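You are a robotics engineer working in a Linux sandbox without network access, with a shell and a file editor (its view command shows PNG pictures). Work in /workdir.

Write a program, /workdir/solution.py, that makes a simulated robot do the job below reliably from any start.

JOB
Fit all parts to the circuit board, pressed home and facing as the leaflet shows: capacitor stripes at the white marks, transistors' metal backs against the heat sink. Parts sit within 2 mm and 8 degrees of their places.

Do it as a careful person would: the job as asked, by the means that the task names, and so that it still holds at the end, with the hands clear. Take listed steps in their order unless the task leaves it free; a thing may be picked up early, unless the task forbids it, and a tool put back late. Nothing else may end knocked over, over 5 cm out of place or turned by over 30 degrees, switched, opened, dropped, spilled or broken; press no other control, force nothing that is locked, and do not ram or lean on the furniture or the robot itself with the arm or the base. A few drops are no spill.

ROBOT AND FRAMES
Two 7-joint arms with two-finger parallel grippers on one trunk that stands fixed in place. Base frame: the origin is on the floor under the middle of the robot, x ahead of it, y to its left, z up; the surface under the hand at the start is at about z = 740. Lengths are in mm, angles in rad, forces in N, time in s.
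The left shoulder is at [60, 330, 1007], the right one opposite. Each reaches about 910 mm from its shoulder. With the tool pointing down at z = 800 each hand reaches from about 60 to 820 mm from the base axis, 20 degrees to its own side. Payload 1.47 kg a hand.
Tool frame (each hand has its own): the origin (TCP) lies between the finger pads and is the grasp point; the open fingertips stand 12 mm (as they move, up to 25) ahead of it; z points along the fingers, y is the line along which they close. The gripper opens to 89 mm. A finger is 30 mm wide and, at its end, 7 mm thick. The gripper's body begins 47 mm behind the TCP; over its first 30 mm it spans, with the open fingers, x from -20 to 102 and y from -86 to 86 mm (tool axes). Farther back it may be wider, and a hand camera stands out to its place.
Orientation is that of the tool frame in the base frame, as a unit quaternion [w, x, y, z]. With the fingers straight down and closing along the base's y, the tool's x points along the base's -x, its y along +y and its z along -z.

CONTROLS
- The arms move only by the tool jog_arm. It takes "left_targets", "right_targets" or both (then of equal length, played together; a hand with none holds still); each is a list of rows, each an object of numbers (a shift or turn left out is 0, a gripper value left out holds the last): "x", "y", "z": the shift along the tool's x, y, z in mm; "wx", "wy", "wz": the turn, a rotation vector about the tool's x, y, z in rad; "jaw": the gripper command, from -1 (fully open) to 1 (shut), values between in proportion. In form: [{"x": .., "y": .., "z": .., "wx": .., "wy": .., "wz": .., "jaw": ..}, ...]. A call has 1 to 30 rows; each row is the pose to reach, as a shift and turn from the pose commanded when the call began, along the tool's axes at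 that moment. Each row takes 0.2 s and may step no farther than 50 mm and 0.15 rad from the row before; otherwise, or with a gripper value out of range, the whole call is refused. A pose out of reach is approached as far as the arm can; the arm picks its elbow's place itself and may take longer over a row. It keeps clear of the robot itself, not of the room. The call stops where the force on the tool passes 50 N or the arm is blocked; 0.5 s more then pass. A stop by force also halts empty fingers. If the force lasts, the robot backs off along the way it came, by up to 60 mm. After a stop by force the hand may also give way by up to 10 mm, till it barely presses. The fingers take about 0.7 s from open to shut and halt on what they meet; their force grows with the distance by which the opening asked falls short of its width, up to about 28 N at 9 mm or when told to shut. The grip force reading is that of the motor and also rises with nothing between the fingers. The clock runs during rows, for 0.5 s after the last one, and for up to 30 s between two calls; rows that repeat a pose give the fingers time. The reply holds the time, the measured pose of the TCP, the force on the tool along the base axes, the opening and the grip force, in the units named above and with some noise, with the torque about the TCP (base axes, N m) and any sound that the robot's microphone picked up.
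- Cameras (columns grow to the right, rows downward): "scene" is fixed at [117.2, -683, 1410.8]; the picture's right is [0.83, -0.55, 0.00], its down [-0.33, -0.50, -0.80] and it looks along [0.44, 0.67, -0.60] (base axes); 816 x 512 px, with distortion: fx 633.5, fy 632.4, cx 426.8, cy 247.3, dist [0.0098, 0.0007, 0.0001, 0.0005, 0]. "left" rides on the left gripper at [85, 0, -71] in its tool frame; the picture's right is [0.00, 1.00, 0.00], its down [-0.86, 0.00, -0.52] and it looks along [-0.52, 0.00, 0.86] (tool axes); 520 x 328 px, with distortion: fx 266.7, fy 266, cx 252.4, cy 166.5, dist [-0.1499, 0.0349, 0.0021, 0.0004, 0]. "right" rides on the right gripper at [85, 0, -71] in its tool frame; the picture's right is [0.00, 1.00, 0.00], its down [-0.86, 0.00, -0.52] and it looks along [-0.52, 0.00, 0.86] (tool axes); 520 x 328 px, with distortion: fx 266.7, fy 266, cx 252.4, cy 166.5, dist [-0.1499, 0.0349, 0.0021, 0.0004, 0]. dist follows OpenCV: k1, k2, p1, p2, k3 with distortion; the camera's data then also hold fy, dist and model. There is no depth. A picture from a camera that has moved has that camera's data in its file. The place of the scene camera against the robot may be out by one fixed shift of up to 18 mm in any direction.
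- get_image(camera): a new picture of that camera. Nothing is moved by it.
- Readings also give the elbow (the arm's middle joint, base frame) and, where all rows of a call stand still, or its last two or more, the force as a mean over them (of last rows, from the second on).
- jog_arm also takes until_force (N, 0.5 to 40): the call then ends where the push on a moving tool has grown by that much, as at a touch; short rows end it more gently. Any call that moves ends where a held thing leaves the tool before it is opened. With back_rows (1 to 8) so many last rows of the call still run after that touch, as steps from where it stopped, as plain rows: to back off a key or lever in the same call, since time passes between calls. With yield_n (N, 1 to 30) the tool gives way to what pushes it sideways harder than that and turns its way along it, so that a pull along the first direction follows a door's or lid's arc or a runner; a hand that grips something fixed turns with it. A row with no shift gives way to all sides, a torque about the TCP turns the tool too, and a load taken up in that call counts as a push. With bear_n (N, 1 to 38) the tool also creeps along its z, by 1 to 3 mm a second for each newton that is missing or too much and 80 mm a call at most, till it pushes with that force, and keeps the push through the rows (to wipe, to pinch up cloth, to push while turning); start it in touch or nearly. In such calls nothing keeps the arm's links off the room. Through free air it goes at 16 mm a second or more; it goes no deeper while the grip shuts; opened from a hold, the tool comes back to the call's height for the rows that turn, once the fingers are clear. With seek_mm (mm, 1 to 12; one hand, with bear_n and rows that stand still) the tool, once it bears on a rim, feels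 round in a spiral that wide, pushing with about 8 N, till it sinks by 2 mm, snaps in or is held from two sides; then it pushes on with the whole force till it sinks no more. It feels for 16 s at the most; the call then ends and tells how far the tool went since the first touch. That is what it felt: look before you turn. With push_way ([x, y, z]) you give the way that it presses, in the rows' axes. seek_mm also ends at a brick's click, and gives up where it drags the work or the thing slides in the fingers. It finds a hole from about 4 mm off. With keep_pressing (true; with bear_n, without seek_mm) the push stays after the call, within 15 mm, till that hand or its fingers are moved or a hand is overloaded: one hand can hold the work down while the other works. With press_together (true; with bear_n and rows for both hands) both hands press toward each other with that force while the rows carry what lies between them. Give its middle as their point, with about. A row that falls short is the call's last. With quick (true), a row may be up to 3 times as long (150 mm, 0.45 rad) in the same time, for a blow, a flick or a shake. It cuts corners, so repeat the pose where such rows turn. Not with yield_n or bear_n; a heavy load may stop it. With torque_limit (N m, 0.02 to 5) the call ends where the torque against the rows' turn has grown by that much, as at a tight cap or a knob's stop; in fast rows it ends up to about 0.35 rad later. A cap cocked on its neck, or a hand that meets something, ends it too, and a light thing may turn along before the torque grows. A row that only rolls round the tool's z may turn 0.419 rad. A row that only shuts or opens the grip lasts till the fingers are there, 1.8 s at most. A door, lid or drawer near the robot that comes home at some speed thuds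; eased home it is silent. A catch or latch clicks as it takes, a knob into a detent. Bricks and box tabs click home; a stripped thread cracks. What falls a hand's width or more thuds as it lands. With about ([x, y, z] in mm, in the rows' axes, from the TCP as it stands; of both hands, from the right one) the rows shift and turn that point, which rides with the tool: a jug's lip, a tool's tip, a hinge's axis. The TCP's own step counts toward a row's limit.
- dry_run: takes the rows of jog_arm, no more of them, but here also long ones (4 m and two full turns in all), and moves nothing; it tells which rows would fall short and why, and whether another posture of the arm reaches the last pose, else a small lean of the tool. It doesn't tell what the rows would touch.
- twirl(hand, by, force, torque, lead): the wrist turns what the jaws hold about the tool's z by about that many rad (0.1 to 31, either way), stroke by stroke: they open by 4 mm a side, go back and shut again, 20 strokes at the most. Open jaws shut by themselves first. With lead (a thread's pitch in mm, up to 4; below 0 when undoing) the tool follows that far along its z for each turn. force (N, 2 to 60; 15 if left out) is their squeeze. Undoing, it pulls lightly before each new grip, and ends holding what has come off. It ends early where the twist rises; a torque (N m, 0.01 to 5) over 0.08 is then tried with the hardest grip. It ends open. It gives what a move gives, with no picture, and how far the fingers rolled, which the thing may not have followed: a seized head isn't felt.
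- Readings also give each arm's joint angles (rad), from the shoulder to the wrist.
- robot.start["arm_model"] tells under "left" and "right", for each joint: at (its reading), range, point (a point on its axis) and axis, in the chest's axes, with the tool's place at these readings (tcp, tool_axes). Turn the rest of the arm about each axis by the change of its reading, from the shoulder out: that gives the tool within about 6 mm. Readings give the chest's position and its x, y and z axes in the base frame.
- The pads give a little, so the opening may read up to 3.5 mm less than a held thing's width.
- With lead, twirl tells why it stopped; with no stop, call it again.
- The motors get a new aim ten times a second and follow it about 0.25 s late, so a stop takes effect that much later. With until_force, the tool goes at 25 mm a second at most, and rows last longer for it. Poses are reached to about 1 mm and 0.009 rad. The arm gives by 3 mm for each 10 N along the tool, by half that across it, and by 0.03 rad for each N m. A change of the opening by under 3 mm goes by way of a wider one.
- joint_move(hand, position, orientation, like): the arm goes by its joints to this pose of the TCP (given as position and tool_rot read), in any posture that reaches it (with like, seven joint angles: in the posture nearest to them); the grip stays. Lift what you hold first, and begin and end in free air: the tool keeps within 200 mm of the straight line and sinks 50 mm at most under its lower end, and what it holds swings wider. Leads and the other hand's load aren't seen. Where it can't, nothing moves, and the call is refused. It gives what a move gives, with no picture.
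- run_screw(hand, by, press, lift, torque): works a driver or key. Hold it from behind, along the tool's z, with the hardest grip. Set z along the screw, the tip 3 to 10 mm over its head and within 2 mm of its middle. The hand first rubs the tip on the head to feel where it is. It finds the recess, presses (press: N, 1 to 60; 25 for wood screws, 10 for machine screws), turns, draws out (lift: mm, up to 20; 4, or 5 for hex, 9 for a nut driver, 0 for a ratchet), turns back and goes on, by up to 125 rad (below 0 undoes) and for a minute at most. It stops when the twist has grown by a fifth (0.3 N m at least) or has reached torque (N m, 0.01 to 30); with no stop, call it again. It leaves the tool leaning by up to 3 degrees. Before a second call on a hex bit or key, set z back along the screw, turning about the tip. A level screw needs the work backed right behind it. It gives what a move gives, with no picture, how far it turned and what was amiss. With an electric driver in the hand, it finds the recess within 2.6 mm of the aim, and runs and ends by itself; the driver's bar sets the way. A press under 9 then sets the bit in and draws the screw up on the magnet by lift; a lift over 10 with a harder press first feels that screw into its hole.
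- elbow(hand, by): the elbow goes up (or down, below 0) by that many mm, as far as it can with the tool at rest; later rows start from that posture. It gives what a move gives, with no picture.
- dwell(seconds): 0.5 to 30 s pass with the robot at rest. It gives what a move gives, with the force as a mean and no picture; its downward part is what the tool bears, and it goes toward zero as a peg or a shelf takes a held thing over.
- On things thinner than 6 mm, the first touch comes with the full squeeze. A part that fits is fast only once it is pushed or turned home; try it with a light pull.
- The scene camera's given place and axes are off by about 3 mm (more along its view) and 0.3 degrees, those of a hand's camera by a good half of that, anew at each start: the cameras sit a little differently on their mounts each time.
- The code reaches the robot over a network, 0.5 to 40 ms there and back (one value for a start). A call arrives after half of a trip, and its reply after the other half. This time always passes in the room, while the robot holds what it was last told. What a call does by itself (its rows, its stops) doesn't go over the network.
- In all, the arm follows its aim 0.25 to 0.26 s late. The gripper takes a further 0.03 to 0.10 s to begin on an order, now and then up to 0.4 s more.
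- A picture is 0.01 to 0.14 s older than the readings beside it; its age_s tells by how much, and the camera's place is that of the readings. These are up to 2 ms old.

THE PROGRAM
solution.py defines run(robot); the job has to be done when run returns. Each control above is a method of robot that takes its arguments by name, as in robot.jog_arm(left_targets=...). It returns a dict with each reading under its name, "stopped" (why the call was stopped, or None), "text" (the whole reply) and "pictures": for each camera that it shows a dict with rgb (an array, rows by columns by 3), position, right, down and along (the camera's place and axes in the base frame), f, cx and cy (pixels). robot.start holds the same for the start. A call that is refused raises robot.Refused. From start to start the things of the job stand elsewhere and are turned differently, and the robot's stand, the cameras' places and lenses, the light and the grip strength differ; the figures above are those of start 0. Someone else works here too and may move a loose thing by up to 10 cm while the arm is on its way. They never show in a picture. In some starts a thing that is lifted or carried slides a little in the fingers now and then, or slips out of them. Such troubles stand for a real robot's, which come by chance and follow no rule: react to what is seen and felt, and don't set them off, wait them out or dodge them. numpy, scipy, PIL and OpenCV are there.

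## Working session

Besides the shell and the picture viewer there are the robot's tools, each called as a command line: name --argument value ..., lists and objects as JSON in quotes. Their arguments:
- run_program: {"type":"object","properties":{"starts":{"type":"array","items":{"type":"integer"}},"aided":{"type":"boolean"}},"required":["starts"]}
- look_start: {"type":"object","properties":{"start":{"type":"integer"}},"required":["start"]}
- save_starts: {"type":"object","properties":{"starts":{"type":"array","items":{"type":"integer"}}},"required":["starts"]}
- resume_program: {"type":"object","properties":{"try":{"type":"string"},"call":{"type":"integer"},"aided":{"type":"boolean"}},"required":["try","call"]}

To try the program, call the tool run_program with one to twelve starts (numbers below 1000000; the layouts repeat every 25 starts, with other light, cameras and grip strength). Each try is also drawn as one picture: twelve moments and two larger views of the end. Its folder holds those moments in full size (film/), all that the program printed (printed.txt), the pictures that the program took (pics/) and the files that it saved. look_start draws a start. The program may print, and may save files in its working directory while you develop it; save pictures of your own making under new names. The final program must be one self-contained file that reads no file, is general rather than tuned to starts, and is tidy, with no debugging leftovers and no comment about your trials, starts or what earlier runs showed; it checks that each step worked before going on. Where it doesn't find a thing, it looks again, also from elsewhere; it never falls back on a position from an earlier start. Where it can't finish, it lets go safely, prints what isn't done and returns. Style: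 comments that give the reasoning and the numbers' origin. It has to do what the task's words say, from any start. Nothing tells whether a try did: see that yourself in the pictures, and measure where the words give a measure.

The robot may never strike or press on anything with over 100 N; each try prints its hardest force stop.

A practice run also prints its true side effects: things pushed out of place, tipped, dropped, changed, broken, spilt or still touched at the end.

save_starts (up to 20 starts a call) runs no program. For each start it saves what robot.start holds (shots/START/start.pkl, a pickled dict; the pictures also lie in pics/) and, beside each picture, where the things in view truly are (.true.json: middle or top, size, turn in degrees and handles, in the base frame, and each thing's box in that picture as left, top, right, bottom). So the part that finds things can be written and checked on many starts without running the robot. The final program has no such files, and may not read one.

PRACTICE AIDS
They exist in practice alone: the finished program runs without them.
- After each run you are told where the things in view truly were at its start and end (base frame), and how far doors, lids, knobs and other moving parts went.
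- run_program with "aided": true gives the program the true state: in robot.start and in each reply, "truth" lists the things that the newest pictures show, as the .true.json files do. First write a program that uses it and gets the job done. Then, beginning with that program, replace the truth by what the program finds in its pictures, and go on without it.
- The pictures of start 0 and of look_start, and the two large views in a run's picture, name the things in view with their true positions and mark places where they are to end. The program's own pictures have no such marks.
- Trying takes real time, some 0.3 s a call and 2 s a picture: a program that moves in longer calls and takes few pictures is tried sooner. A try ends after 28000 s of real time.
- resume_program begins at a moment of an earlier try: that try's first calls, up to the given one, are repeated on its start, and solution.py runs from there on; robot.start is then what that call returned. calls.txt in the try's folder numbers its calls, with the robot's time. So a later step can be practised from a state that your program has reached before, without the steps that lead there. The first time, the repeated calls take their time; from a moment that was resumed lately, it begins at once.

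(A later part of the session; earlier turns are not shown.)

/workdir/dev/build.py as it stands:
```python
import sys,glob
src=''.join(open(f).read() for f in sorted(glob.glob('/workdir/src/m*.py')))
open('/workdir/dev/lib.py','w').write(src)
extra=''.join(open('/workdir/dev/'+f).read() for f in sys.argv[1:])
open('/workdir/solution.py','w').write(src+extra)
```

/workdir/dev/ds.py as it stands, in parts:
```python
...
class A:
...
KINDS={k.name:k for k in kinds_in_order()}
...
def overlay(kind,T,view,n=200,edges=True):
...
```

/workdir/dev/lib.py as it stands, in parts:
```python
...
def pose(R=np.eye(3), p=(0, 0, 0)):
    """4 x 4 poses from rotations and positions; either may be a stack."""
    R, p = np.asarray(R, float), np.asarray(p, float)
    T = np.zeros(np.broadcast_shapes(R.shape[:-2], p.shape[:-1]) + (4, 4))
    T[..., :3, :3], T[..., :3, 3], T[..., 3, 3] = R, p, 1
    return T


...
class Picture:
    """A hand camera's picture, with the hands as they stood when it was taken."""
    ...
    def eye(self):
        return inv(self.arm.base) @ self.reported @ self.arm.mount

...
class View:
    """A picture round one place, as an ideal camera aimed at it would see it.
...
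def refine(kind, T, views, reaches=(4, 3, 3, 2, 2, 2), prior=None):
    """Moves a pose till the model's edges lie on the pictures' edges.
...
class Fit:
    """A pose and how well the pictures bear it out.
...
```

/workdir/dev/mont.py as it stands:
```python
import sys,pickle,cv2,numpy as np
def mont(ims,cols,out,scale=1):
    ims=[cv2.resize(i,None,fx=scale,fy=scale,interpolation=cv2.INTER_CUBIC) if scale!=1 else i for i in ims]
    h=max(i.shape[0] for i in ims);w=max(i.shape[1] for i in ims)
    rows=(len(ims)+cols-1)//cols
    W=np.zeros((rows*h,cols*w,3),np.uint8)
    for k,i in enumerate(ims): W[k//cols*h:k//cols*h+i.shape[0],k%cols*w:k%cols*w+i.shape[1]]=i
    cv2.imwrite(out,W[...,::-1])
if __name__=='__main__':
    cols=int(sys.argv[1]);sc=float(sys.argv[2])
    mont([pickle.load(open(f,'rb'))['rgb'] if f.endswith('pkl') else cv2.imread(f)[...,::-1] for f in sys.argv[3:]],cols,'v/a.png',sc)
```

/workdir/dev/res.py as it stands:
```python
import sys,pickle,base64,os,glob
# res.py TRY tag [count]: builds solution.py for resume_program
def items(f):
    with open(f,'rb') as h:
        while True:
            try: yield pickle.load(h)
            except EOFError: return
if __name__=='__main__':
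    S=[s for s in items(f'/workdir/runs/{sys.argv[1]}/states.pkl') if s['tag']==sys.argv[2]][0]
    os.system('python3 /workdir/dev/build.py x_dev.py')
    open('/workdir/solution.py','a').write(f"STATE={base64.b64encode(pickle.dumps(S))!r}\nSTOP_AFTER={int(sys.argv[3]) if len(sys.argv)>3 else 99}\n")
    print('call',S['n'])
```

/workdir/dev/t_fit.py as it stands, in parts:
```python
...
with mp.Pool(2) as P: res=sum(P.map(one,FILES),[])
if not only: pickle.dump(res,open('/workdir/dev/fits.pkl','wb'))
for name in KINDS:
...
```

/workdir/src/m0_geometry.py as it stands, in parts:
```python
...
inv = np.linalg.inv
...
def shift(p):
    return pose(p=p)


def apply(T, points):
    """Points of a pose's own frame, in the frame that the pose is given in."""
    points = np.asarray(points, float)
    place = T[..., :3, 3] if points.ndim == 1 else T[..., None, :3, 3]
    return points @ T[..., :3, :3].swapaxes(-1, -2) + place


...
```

```bash
cd /workdir; cat dev/ds.py dev/learn.py; ls runs/012_start18 runs/012_start18/pics | head -40; cat dev/t_ref.py | head -20
```

```text
import sys,pickle,time,glob; sys.path.insert(0,'/workdir/dev')
from lib import *
from mont import mont
np.set_printoptions(suppress=True,precision=2,linewidth=170)
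class A:
    def set_frames(s,b,m): s.base,s.mount=b,m
def load(f):
    d=pickle.load(open(f,'rb')); arms={}
    for s,(b,m) in d['frames'].items(): a=A(); a.base,a.mount,a.side=b,m,s; a.balance=np.zeros(3); arms[s]=a
    def mk(ps):
        o=[]
        for x in ps:
            p=Picture.__new__(Picture); p.arm=arms[x['side']]; p.shot=x['shot']; p.rgb=p.shot['rgb']; p.hands=x['hands']; p.tool=x['tool']
            axes=Rotation.from_matrix(np.c_[p.shot["right"],p.shot["down"],p.shot["along"]]); p.reported=pose(axes.as_matrix(),p.shot['position']); o.append(p)
        return o
    d['cal']=mk(d['cal']); d['sur']=mk(d['sur']); d['close']=[(t,mk(ps)) for t,ps in d['close']]; d['arms']=arms; d['b0'][2]=770.
    import os
    if os.path.exists(f+'.fr'): fr=pickle.load(open(f+'.fr','rb'))
    else:
        for s,a in arms.items(): calibrate(a,[p for p in d['cal'] if p.arm is a])
        fr={s:(a.base,a.mount) for s,a in arms.items()}; pickle.dump(fr,open(f+'.fr','wb'))
    for s,a in arms.items(): a.set_frames(*fr[s])
    for p in d['cal']+d['sur']+[p for _,ps in d['close'] for p in ps]: p.hands=placed(inv(p.arm.base)@d['frames'][p.arm.side][0],p.hands)
    for s,a in arms.items(): a.balance=colour_balance([p for p in d['sur'] if p.arm is a])
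    return d
FILES=sorted(glob.glob('/workdir/runs/0*/data.pkl'))
NAMES={'power transistor':'transistor','heat sink':'heat sink','capacitor':'capacitor','relay':'relay','choke coil':'choke','screw terminal':'terminal','yellow blade fuse':'yellow fuse','orange blade fuse':'orange fuse','logic card':'logic card'}
KINDS={k.name:k for k in kinds_in_order()}
def err(kind,T,t,b0):
    c=(kind.corners.max(0)+kind.corners.min(0))/2; best=None
    for W in kind.ways:
        R=(T@W)[:3,:3]@turn(-np.pi/2*Z)
        e=(np.degrees(np.arctan2(R[1,0],R[0,0]))-t['yaw']+180)%360-180,np.degrees(np.arccos(np.clip(R[2,2],-1,1)))-t['tilt']
        if best is None or abs(e[0])<abs(best[0]): best=e
    return apply(T,c)+b0-t['centre'],np.array(best)
def overlay(kind,T,view,n=200,edges=True):
    im=(255*(np.clip(view.rgb,0,255)/255)**0.75).astype(np.uint8); s=n/im.shape[0]; im=cv2.resize(im,(n,n),interpolation=cv2.INTER_CUBIC)
    if edges:
        e=visible_edges(kind,T,view); u,v,_=view.project(e[:,:3],T)
        for a,b in zip(u,v): 
            i,j=int((a+.5)*s),int((b+.5)*s)
            if 0<=i<n and 0<=j<n: im[j,i]=(0,255,255) if kind.name in('logic card','orange fuse','choke','yellow fuse','heat sink') else (255,0,0) if kind.name=='terminal' else (0,255,0)
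    return im
from ds import *
import multiprocessing as mp, re, collections
gt=pickle.load(open('gt.pkl','rb'))
NM='UNKNOWN WOOD MAT FOAM PCB STEEL BLACK METAL WHITE BLUE GREEN RED YELLOW ORANGE COPPER GOLD FINS PRINT PIN FINGER'.split()
def one(f):
    d=load(f); S=collections.defaultdict(list)
    parts=[(KINDS[NAMES[t['name']]],gt[f,n],ps) for n,(t,ps) in enumerate(d['close']) if ps]
    room=np.r_[BENCH,placed(d['leaflet'],LEAFLET)]
    for k,T,ps in parts:
        others=np.concatenate([placed(T2,k2.boxes) for k2,T2,_ in parts if T2 is not T])
        for p in ps:
            v=View(p,apply(T,k.middle),k.radius+16,np.r_[room,others])
            F=np.c_[v.features.reshape(-1,3),v.detail]
            eye=v.eye_from(T); w=k.areas*(unit(eye-k.points)*k.normals).sum(1)
            u,vv,dep=v.project(k.points,T); at=v.pixel(u,vv)
            i=np.flatnonzero((w>0)&(dep<v.depth.ravel()[at]+1.5)); i=i[~k.hidden(k.points[i],eye)]
            for l,m in enumerate(k.materials):
                j=i[k.layers[i]==l]; S[m].append(np.c_[F[at[j]],w[j]/ (w[i].sum()**0.5)])
            mask=np.zeros(v.depth.shape,np.uint8); mask.ravel()[at]=1; mask=cv2.dilate(mask,np.ones((5,5),np.uint8))
            st=v.stuff.reshape(mask.shape).astype(np.uint8); flat=cv2.dilate(st,np.ones((3,3),np.uint8))==cv2.erode(st,np.ones((3,3),np.uint8))
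            near=cv2.distanceTransform(1-mask,cv2.DIST_L2,3)
            for m in (WOOD,MAT,FOAM):
                j=np.flatnonzero((st==m)&(mask==0)&flat&(v.depth>0))[::7]; S[m].append(np.c_[F[j],(0.03+np.exp(-near.ravel()[j]/5))/mask.size])
    for p in d['cal']:
        v=View(p,np.zeros(3),125,room); F=np.c_[v.features.reshape(-1,3),v.detail]
        for m in (PCB,STEEL): j=np.flatnonzero((v.stuff==m)&(v.depth.ravel()>0))[::31]; S[m].append(np.c_[F[j],np.ones(len(j))])
    return {m:np.concatenate(x) for m,x in S.items()}
def gmm(D,K):
    best=None
    if len(D)>15000: D=D[np.random.choice(len(D),15000,replace=False)]
    x,w=D[:,:3],D[:,4]/D[:,4].sum()
    for rep in range(3):
        mu=x[np.random.choice(len(x),K,p=w)]; sh=np.full(K,.4); hu=np.full(K,.2); pi=np.full(K,1/K)
        for it in range(40):
            dd=x[:,None]-mu; L=pi/(sh*hu**2)*np.exp(-(dd[...,0]**2/sh**2+(dd[...,1:]**2).sum(2)/hu**2)/2)
            tot=L.sum(1,keepdims=True)+0.02; r=L/tot*w[:,None]; n=r.sum(0)+1e-9; pi=n/n.sum(); mu=r.T@x/n[:,None]; dd=x[:,None]-mu
            sh=np.sqrt((r*dd[...,0]**2).sum(0)/n+.12**2); hu=np.sqrt((r*(dd[...,1:]**2).sum(2)).sum(0)/n/2+.035**2)
        ll=w@np.log(tot[:,0])
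        if best is None or ll>best[0]: best=ll,np.c_[pi,mu,sh,hu][np.argsort(-pi)]
    return best[1],w@D[:,3]
if __name__=='__main__':
    with mp.Pool(2) as P: R=P.map(one,FILES)
    R+=[pickle.load(open(f,'rb')) for f in glob.glob('/workdir/dev/extra_*.pkl')]
    S={m:np.concatenate([r[m] for r in R if m in r]) for m in set().union(*R)}
    K={BLACK:5,METAL:4,GOLD:4,FINS:4,BLUE:4,PIN:3,COPPER:3,WHITE:2,PRINT:2,FINGER:1,WOOD:3,MAT:3,FOAM:3,PCB:3}
    txt='    UNKNOWN: (30, "60 480 3 -3 50 10, 40 440 0 -10 80 70"),\n    FINGER: (10, "100 370 2 0 35 8"),\n'
    for m in sorted(S):
        print(NM[m],len(S[m]),end='; ')
        g,det=gmm(S[m],K.get(m,3))
        txt+=f'    {NM[m]}: ({round(100*np.clip(det,.04,.9))}, "'+', '.join(' '.join(str(int(round(100*c))) for c in r) for r in g)+'"),\n'
    print(txt)
    s=open('/workdir/src/m4_fit.py').read()
    s=re.sub(r'COLOURS = \{\n.*?\n\}\n',lambda m:'COLOURS = {\n'+txt+'}\n',s,flags=re.S)
    open('/workdir/src/m4_fit.py','w').write(s)
runs/012_start18:
calls.txt
film
film.png
fits.pkl
log.txt
pics
pics.pkl
printed.txt
solution.py
states.pkl

runs/012_start18/pics:
000_left.json
000_left.png
000_right.json
000_right.png
000_scene.json
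000_scene.png
007_right.json
007_right.png
009_right.json
009_right.png
011_right.json
011_right.png
014_right.json
014_right.png
016_right.json
016_right.png
018_right.json
018_right.png
021_right.json
021_right.png
023_right.json
023_right.png
025_right.json
025_right.png
028_right.json
028_right.png
030_right.json
from ds import *
from res import items
class R: pass
for run in ('012_start8','012_start18'):
    P=[p for p in items(f'runs/{run}/pics.pkl') if p['stage'][-1]=='inspect']
    r=R(); r.start=pickle.load(open(glob.glob('/workdir/shots/*/start.pkl')[0],'rb')); cell=Cell(r)
    groups=[]
    for p in P:
        if groups and p['n']-groups[-1][-1]['n']<=4: groups[-1].append(p)
        else: groups.append([p])
    for g in groups:
        h=getattr(cell,g[0]['side']); h.set_frames(g[0]['base'],np.eye(4)); T=g[0]['tool']; q=h.solve(T[None])[0][0]
        s=f"{g[0]['now']:12s} n{len(g)} {h.side} tcp{T[:3,3].round()} ax{T[:3,2].round(1)} q{q.round(1)}"
        if len(g)>1:
            V=g[1]['tool']; sw=placed(pose(turn(rad(np.arange(0,360,10))[:,None]*Z)),hand_boxes(20)).reshape(-1,4,4)
            s+=f" gap{gaps(placed(V,hand_boxes(89))[None],placed(T,sw),200).round()} floor{gaps(placed(T,sw)[None],BENCH,200).round()}"
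        print(s)
```

```bash
cd /workdir/dev; export OMP_NUM_THREADS=1 OPENBLAS_NUM_THREADS=1; cat > rp.py <<'EOF'
# replays the fits of a run: Run('012_start18').fits, .views(f), .sheet([...])
from ds import *
from res import items
from PIL import Image
import lib
class Run:
    def __init__(s,name):
        s.name=name; s.dir='/workdir/runs/'+name; s.P={p['n']:p for p in items(s.dir+'/pics.pkl')}; s.fits=list(items(s.dir+'/fits.pkl')); s.c={}
        s.last={p['side']:p for p in s.P.values()}
        files=sorted(glob.glob(s.dir+'/pics/*.png'),key=lambda f:int(f.split('/')[-1].split('_')[0])); s.files={int(f.split('/')[-1].split('_')[0]):f for f in files}
        s.off=0 if all(n in s.files for n in s.P) else min(n for n in s.files if n>0)-min(s.P)
    def pic(s,n):
        if n not in s.c:
            x=s.P[n]; a=A(); l=s.last[x['side']]; a.side=x['side']; a.base,a.mount,a.balance=l['base'],l['mount'],l['balance']
            p=Picture.__new__(Picture); p.arm=a; p.shot=x['shot']; p.rgb=np.array(Image.open(s.files[n+s.off]).convert('RGB')); p.hands=x['hands']; p.tool=x['tool']; p.n=n
            axes=Rotation.from_matrix(np.c_[p.shot["right"],p.shot["down"],p.shot["along"]]); p.reported=pose(axes.as_matrix(),p.shot['position']); s.c[n]=p
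        return s.c[n]
    def views(s,f): return [View(s.pic(n),*a,**k) for n,a,k in f['views']]
    def rows(s,fs,n=200,T=None,raw=False):
        out=[]
        for f in fs:
            V=s.views(f); k=KINDS[f['kind']]; P=f['pose'] if T is None else T
            if 'inspect' in f['stage']: V=refine(k,P,V,(2,2))[1]
            ims=[overlay(k,P,v,n,e) for e in ((False,True) if raw else (True,)) for v in V]
            ims+=[np.zeros((n,n,3),np.uint8)]*((8 if raw else 4)-len(ims)); r=np.hstack(ims).copy()
            cv2.putText(r,f"{s.name[4:]} {f['now']} {f['t']:.0f} {f['text'][:11]}",(2,12),0,0.42,(255,255,255),1); out.append(r)
        return out
def save(rows,cols=1,f='/tmp/o.png'):
    rows=list(rows)+[np.zeros_like(rows[0])]*(-len(rows)%cols)
    Image.fromarray(np.vstack([np.hstack(rows[i:i+cols]) for i in range(0,len(rows),cols)])).save(f)
if __name__=='__main__':
    # rp.py run t1,t2,.. [size] [raw]
    r=Run(sys.argv[1]); ts=[float(t) for t in sys.argv[2].split(',')]
    save(r.rows([f for f in r.fits if any(abs(f['t']-t)<1.5 for t in ts) and f['now'].startswith(f['kind'])],int(sys.argv[3]) if len(sys.argv)>3 else 260,raw=len(sys.argv)>4))
EOF
python3 rp.py 012_start18 649,686,718 380
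```

```text
Traceback (most recent call last):
  File "/workdir/dev/rp.py", line 34, in <module>
    save(r.rows([f for f in r.fits if any(abs(f['t']-t)<1.5 for t in ts) and f['now'].startswith(f['kind'])],int(sys.argv[3]) if len(sys.argv)>3 else 260,raw=len(sys.argv)>4))
         ~~~~~~^^^^^^^^^^^^^^^^^^^^^^^^^^^^^^^^^^^^^^^^^^^^^^^^^^^^^^^^^^^^^^^^^^^^^^^^^^^^^^^^^^^^^^^^^^^^^^^^^^^^^^^^^^^^^^^^^^^^^^^^^^^^^^^^^^^^^^^^^^^^^^^^^^^^^^^^^^^^^^^
  File "/workdir/dev/rp.py", line 22, in rows
    V=s.views(f); k=KINDS[f['kind']]; P=f['pose'] if T is None else T
  File "/workdir/dev/rp.py", line 18, in views
    def views(s,f): return [View(s.pic(n),*a,**k) for n,a,k in f['views']]
                                 ~~~~~^^^
  File "/workdir/dev/rp.py", line 15, in pic
    p=Picture.__new__(Picture); p.arm=a; p.shot=x['shot']; p.rgb=np.array(Image.open(s.files[n+s.off]).convert('RGB')); p.hands=x['hands']; p.tool=x['tool']; p.n=n
                                                                                     ~~~~~~~^^^^^^^^^
KeyError: 328
```

View /tmp/o.png

```text
The path /tmp/o.png does not exist. Please provide a valid path.
```

```bash
cd /workdir/dev; export OMP_NUM_THREADS=1 OPENBLAS_NUM_THREADS=1; python3 - <<'EOF'
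from rp import *
r=Run('012_start18'); print(sorted(r.P)[:50]); print(sorted(r.files)[:50]); print(len(r.P),len(r.files)); print(sorted(r.P)[-20:]); print(sorted(r.files)[-20:])
EOF
head -12 ../runs/012_start18/calls.txt | cut -c1-150; du -sh ../runs/012_start18/*; df -h /workdir | tail -1
```

```text
[5, 7, 9, 11, 13, 15, 17, 19, 21, 23, 25, 27, 29, 31, 33, 36, 38, 40, 42, 44, 46, 48, 50, 52, 54, 56, 58, 60, 62, 64, 66, 68, 71, 78, 85, 87, 89, 92, 99, 101, 110, 112, 114, 117, 124, 131, 133, 135, 138, 145]
[0, 7, 9, 11, 14, 16, 18, 21, 23, 25, 28, 30, 32, 34, 37, 39, 43, 45, 48, 50, 52, 55, 57, 59, 62, 64, 66, 69, 71, 73, 76, 78, 80, 84, 92, 101, 103, 106, 109, 118, 120, 133, 135, 137, 141, 149, 157, 159, 161, 164]
141 142
[326, 328, 330, 332, 338, 346, 349, 351, 353, 364, 366, 368, 370, 372, 374, 378, 386, 388, 390, 392]
[371, 373, 376, 378, 386, 394, 398, 400, 402, 413, 416, 418, 420, 422, 424, 428, 436, 439, 441, 443]
1 4.1 s joint_move
2 5.9 s joint_move
3 9.7 s joint_move
4 11.2 s joint_move
5 11.2 s get_image
6 13.0 s joint_move
7 13.0 s get_image
8 15.1 s joint_move
9 15.1 s get_image
10 17.9 s joint_move
11 17.9 s get_image
12 20.1 s joint_move
12K	../runs/012_start18/calls.txt
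3.2M	../runs/012_start18/film
1.6M	../runs/012_start18/film.png
528K	../runs/012_start18/fits.pkl
24K	../runs/012_start18/log.txt
31M	../runs/012_start18/pics
848K	../runs/012_start18/pics.pkl
4.0K	../runs/012_start18/printed.txt
108K	../runs/012_start18/solution.py
52K	../runs/012_start18/states.pkl
/dev/vda        252G  2.3G   79G   3% /
```

```bash
cd /workdir/dev; export OMP_NUM_THREADS=1 OPENBLAS_NUM_THREADS=1; grep -c REFUSED ../runs/012_start18/log.txt; sed -n 12,40p ../runs/012_start18/calls.txt | tr '\n' ';'; head -20 ../runs/012_start18/log.txt | cut -c1-200
python3 - <<'EOF'
s=open('rp.py').read()
s=s.replace("        s.off=0 if all(n in s.files for n in s.P) else min(n for n in s.files if n>0)-min(s.P)\n","        s.files=dict(zip(sorted(s.P),[s.files[n] for n in sorted(s.files) if n>0]))\n").replace("s.files[n+s.off]","s.files[n]")
open('rp.py','w').write(s)
EOF
python3 rp.py 012_start18 649,686,718 380
```

```text
6
12 20.1 s joint_move;13 20.1 s get_image;14 21.5 s joint_move;15 21.5 s get_image;16 25.9 s joint_move;17 25.9 s get_image;18 28.1 s joint_move;19 28.1 s get_image;20 29.4 s joint_move;21 29.4 s get_image;22 32.4 s joint_move;23 32.5 s get_image;24 33.9 s joint_move;25 33.9 s get_image;26 35.5 s joint_move;27 35.5 s get_image;28 37.3 s joint_move;29 37.3 s get_image;30 39.6 s joint_move;31 39.6 s get_image;32 41.8 s joint_move;33 41.8 s get_image;34 44.2 s joint_move;35 46.2 s joint_move;36 46.2 s get_image;37 48.3 s joint_move;38 48.3 s get_image;39 52.5 s joint_move;40 52.5 s get_image;    22   overview right
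    56   overview left
    77   = find_leaflet [224.  20. -30.] 4.27
    77   = find_parts heat sink [158. 212. -12.] q1.6 ERR[-1.4 -0.1 -0.6] yaw0 tilt-0(180); capacitor [ 154. -256.  -19.] q1.2 ERR[-0.1 -0.8 -0.7] yaw-1 tilt1(90); capacitor [ 129. -141.   -7.] q1.4 E
    77  fill ######## transistor1 cpu 66 real 177 call 62
    77   look_at transistor [ -5. 229.   8.] z[-0.01  0.01  1.  ]
   114    = locate transistor q1.61 c1.23[1.6 0.9 1.3] o0.56 lead86 d[-0.5  1.3  0.7] 5.1deg ERR[-1.8  0.9  0.5] yaw-1 tilt1(0)
   114    = locate transistor q1.43 c0.86[1.8 0.4 0.7] o0.56 lead158 d[-0.3  0.6  0.2] 6.1deg ERR[-1.8  0.4  0.8] yaw-3 tilt2(0)
   114    = locate transistor q1.45 c1.82[1.4 2.  1.4] o0.51 lead113 d[-0.6  0.4 -0. ] 4.8deg ERR[-1.  0.  1.] yaw-2 tilt1(0)
   114    = find_parts transistor [ -7. 326.   7.] q1.8 ERR[-1.7  0.8  0.5] yaw-178 tilt1(0)
   114   pick_up left w5.0 cost0.5 z[ 0. -0. -1.] y[-1. -0.  0.] tip[ 0. -0.  5.] lean1
   123    = aim d[0. 0. 0.] 0.0deg q1.85 c1.31[1.3] o0.65 lead0 ERR[-1.  0.  1.] yaw-2 tilt1(0)
   129    = close_on width 5.0 of 5.0 off [-0.2  0.2 -0.4]
   132   inspect left
   134    SETBACK no free way for the arm
   134   recover 
   134    lay_down 
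   141     #80 jog_arm left F [-0.2, 0.3, 0.3] w 4.7 [ -64.6 -209.     0.4] stopped in row 8 (left hand): FORCE
   141     let_go 
   145   look_at transistor [ -7. 278.   7.] z[0.01 0.   1.  ]
```

View /tmp/o.png

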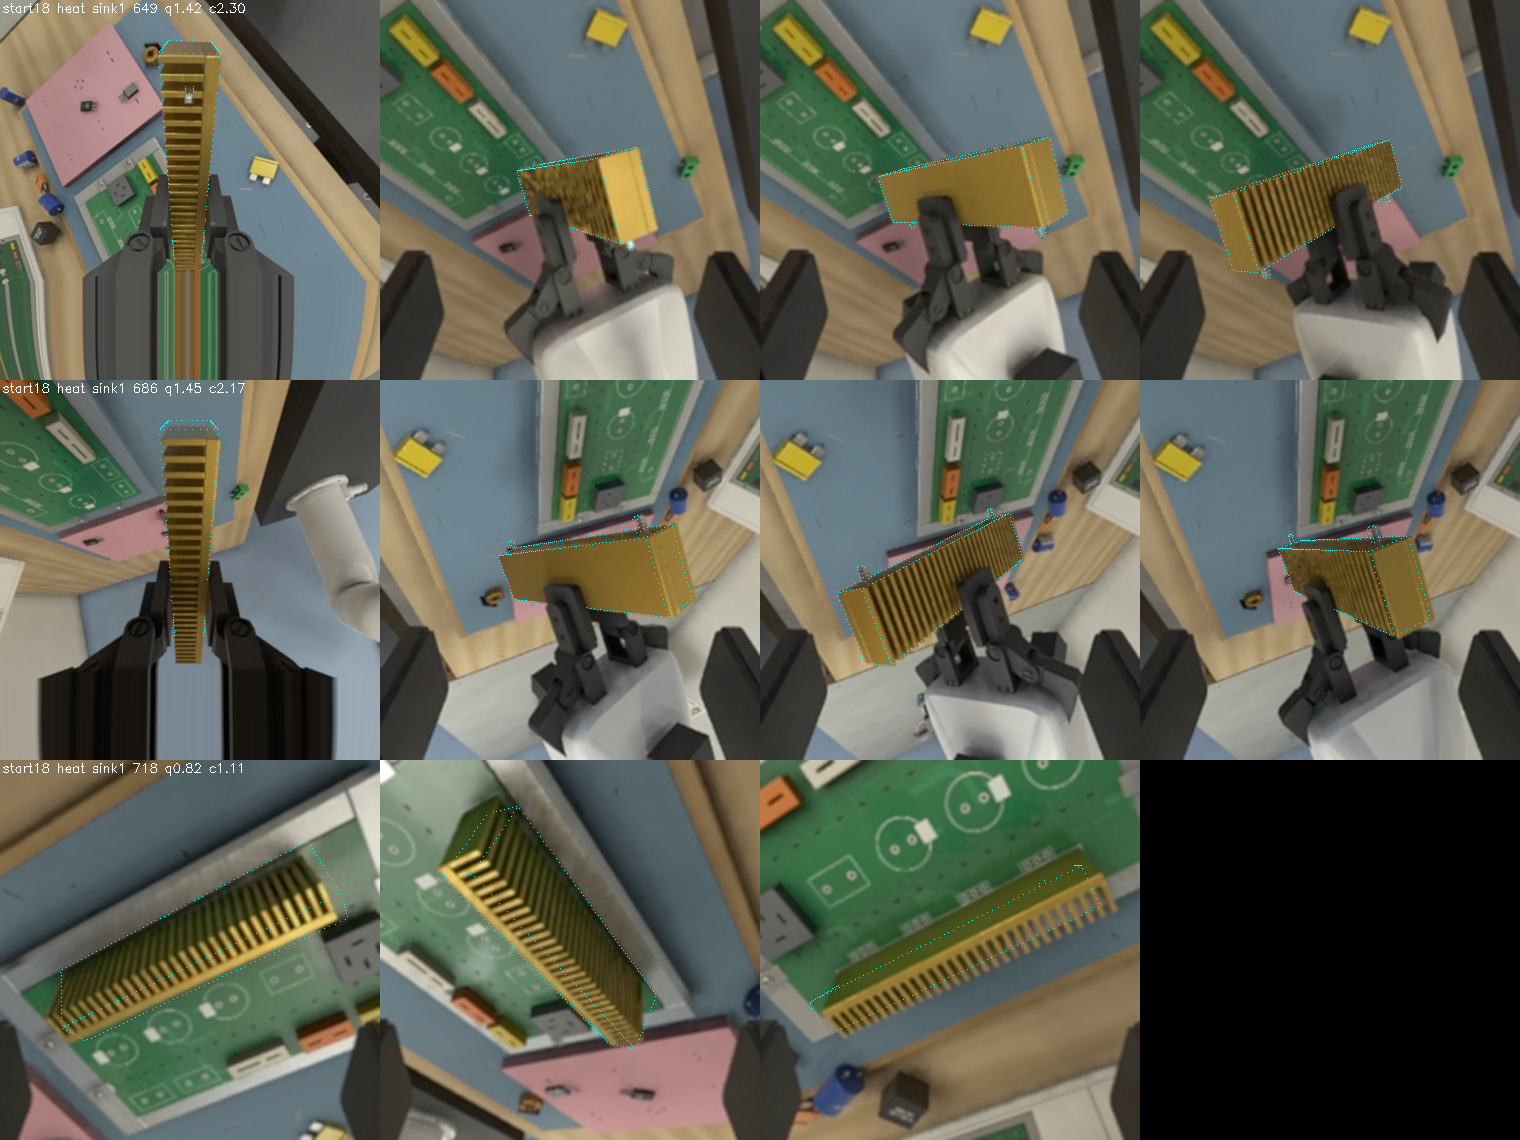

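```bash
cd /workdir/dev; export OMP_NUM_THREADS=1 OPENBLAS_NUM_THREADS=1; cat > t_sh.py <<'EOF'
from rp import *
for name in ('012_start18','012_start8'):
    r=Run(name)
    for f in r.fits:
        if 'inspect' not in f['stage']: continue
        k=KINDS[f['kind']]; V=r.views(f); t0=time.time(); out=[]
        for d in [np.zeros(3)]+[s*a*e for a in (3,) for e in np.eye(3) for s in (1,-1)]:
            T,W=refine(k,f['pose']@shift(d),V,(4,3,3,2,2,2)); F=Fit(k,T,W)
            out.append(f"{apply(inv(f['pose'])@T,k.middle)-k.middle}".replace('  ',' ')+f"{F.score:.0f}/{F.outline:.2f}")
        print(name[4:],f['now'],f['t'],round(time.time()-t0,1),*out)
EOF
sed -i 's/precision=2/precision=1/' ds.py; python3 t_sh.py
```

```text
start18 heat sink1 648.8 0.8 [-0.  0. -0.1]6924/0.49 [1.2 0.7 0.6]6275/0.38 [-1.7 0.1 0.7]6328/0.39 [-0.2 1.6 0.3]6651/0.44 [-0.1 -0.5 -0. ]6879/0.51 [-0.3 -0.  0.2]6815/0.46 [ 0.1 -0.1 -1.1]6026/0.26
start18 heat sink1 686.5 0.9 [-0.  0. -0.2]7035/0.51 [ 1.7 -0. -0.4]6162/0.38 [-0.3 0.  0.6]6918/0.49 [-0.4 2.4 0.5]6623/0.49 [-0. -1.5 0. ]6920/0.48 [ 0.2 -0.5 2.9]6053/0.21 [ 0.5 -0.6 -2.7]5605/0.29
start8 heat sink1 756.1 1.1 [-0. 0. -0.]7669/0.63 [-0.3 0.4 -0.5]5653/0.34 [-0.2 -0. -0.1]7674/0.63 [ 0. 0. -0.]7667/0.63 [-0. -0. -0.]7665/0.63 [-0.  0.  0.1]7625/0.62 [ 0.1 -0.1 -0.5]7611/0.59
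start8 heat sink1 832.6 0.8 [0. 0. 0.]8362/0.53 [ 0. -0.1 0.1]8406/0.52 [ 0.1 0.1 -0. ]8358/0.53 [0.3 0.1 0.1]8360/0.53 [ 0.8 -1.  0.1]8445/0.53 [-0.1 -0.3 0.5]8279/0.53 [-0.2 -0. -0.4]8240/0.49
start8 heat sink1 926.7 0.9 [ 0. 0. -0.]4955/0.63 [-0.1 -3.3 -0.5]4204/0.40 [-0.3 0.2 -0.1]4374/0.46 [ 0.1 0.9 -0.1]4848/0.62 [ 0. -0.2 -0.1]4993/0.62 [-0. -0.4 2.6]4069/0.51 [ 0.1 0.1 -0.1]4975/0.64
start8 heat sink1 1012.8 1.0 [-0.2 0.2 -0. ]4912/0.53 [ 1. -0.5 0.4]2912/0.26 [-0.4 0.6 0. ]4930/0.53 [-0.5 0.6 0. ]4929/0.53 [-0.5 -1.7 -0.1]4794/0.48 [-0.1 0.3 0.1]4933/0.53 [ 0.3 -0.2 -0.2]4897/0.53
start8 heat sink1 1050.2 0.9 [ 0. 0. -0.]7659/0.61 [ 0.6 0.9 -0.1]7312/0.51 [-0.3 0. -0.1]7361/0.54 [0. 0.9 0. ]7532/0.56 [ 0. -0.3 0. ]7618/0.60 [ 0.1 -0.  1.5]6324/0.29 [-0. -0. -1.]6882/0.41
start8 capacitor1 1166.1 0.7 [-0.1 0.  0. ]1095/0.54 [ 2.8 -0.1 -0.7]438/0.26 [-1.7 -0.4 -0.4]797/0.36 [-0.2 2.5 0.7]639/0.36 [-0. -2.4 -0.4]552/0.25 [ 0.5 -0.3 0.2]1036/0.49 [ 0.3 -0.3 -2.3]1074/0.50
start8 capacitor1 1201.3 0.8 [-0. -0. -0.]1528/0.57 [ 2.3 -0.7 0.2]1238/0.50 [-2.4 0.4 -0.6]1162/0.45 [-0.3 2.4 -0.6]1091/0.33 [ 0.8 -2.1 0.4]1210/0.47 [-0. -0.1 1.2]1304/0.45 [ 0. -0.1 -2.3]1118/0.38
start8 capacitor2 1283.3 0.8 [ 0.1 -0.1 -0.1]1044/0.45 [ 2.3 -0.1 -0.4]618/0.31 [-2.3 -0.2 0.2]630/0.33 [ 0.1 2. -0.8]750/0.34 [-0.9 -3.5 0.8]576/0.24 [0.6 0.2 1.6]822/0.36 [ 0.3 -0.1 -2.1]899/0.41
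start8 capacitor2 1411.4 0.7 [-0.4 -0.4 -0.6]1058/0.50 [2.5 0.6 0.6]641/0.35 [-2.4 0.8 0.7]318/0.24 [0.5 1.9 0.1]1004/0.44 [-0.2 -3.2 -0.9]257/0.22 [-0.  1.2 3. ]771/0.37 [-0.4 -0.4 -2.1]703/0.35
start8 capacitor2 1452.3 0.7 [-0.  0.1 -0.1]1601/0.58 [ 2.  0. -0.6]1360/0.49 [-2.8 -0.4 0.3]790/0.34 [-0.4 1.5 0.7]1310/0.47 [-0.2 -0.9 -1.2]1528/0.56 [ 0.1 -0.2 2.1]1218/0.42 [-0. -0.1 -1.8]1300/0.45
```

```bash
cd /workdir/dev; export OMP_NUM_THREADS=1 OPENBLAS_NUM_THREADS=1; cat > t_sh2.py <<'EOF'
from rp import *
r=Run('012_start18'); f=[f for f in r.fits if abs(f['t']-686)<1][0]; k=KINDS[f['kind']]; V=r.views(f)
print([t for t in f['truth'] if 'sink' in t['name']])
print((f['views'][-1][1][3]@f['pose'])[:3])
for dy in (-4,-3,-2,-1,0,1,2,3,4):
    T=f['pose']@shift(dy*Y); F=Fit(k,T,V); print(dy,round(F.score),F.colours,round(F.outline,2))
for re in ((8,6,4,3,2,2),(12,10,8,6,4,3,2,2),(6,6,6,4,4,4,3,3,2,2)):
    T,W=refine(k,f['pose'],V,re); F=Fit(k,T,W); print(re,apply(inv(f['pose'])@T,k.middle)-k.middle,F.score,F.outline,(W[1].camera-V[1].camera)[:3,3])
save([np.hstack([overlay(k,f['pose'],v,760) for v in V[:2]]),np.hstack([overlay(k,f['pose'],v,760) for v in V[2:]])])
EOF
python3 t_sh2.py
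```

```text
[{'name': 'heat sink', 'centre': [336.0, -33.0, 899.0], 'size': [150.0, 20.0, 46.0], 'yaw': 86.0, 'tilt': 42, 'foot_top_z': [831.0, 967.0]}]
[[  -1.    -0.1    0.1 -110.9]
 [  -0.    -0.7   -0.7   13.7]
 [   0.1   -0.7    0.7  116.7]]
-4 6468 [1.8 2.  2.2 1.9] 0.44
-3 6600 [1.9 2.  2.3 1.9] 0.44
-2 6595 [1.9 2.1 2.3 1.8] 0.42
-1 6567 [1.9 2.1 2.3 1.8] 0.42
0 6523 [2.  2.2 2.2 1.7] 0.41
1 6538 [2.  2.3 2.2 1.7] 0.41
2 6506 [2.1 2.3 2.1 1.6] 0.43
3 6431 [2.1 2.4 2.  1.5] 0.45
4 6246 [2.1 2.4 1.9 1.5] 0.41
(8, 6, 4, 3, 2, 2) [-0.1  0.1 -0. ] 7059.780138635415 0.5164122972964896 [ 2.5 -0.  -0.2]
(12, 10, 8, 6, 4, 3, 2, 2) [-0.1  0.1 -0.1] 7064.746816792045 0.5172749773547785 [ 2.6 -0.  -0.2]
(6, 6, 6, 4, 4, 4, 3, 3, 2, 2) [-0.1  0.1 -0.1] 7078.0972439139005 0.5191795631101711 [ 2.6 -0.  -0.2]
```

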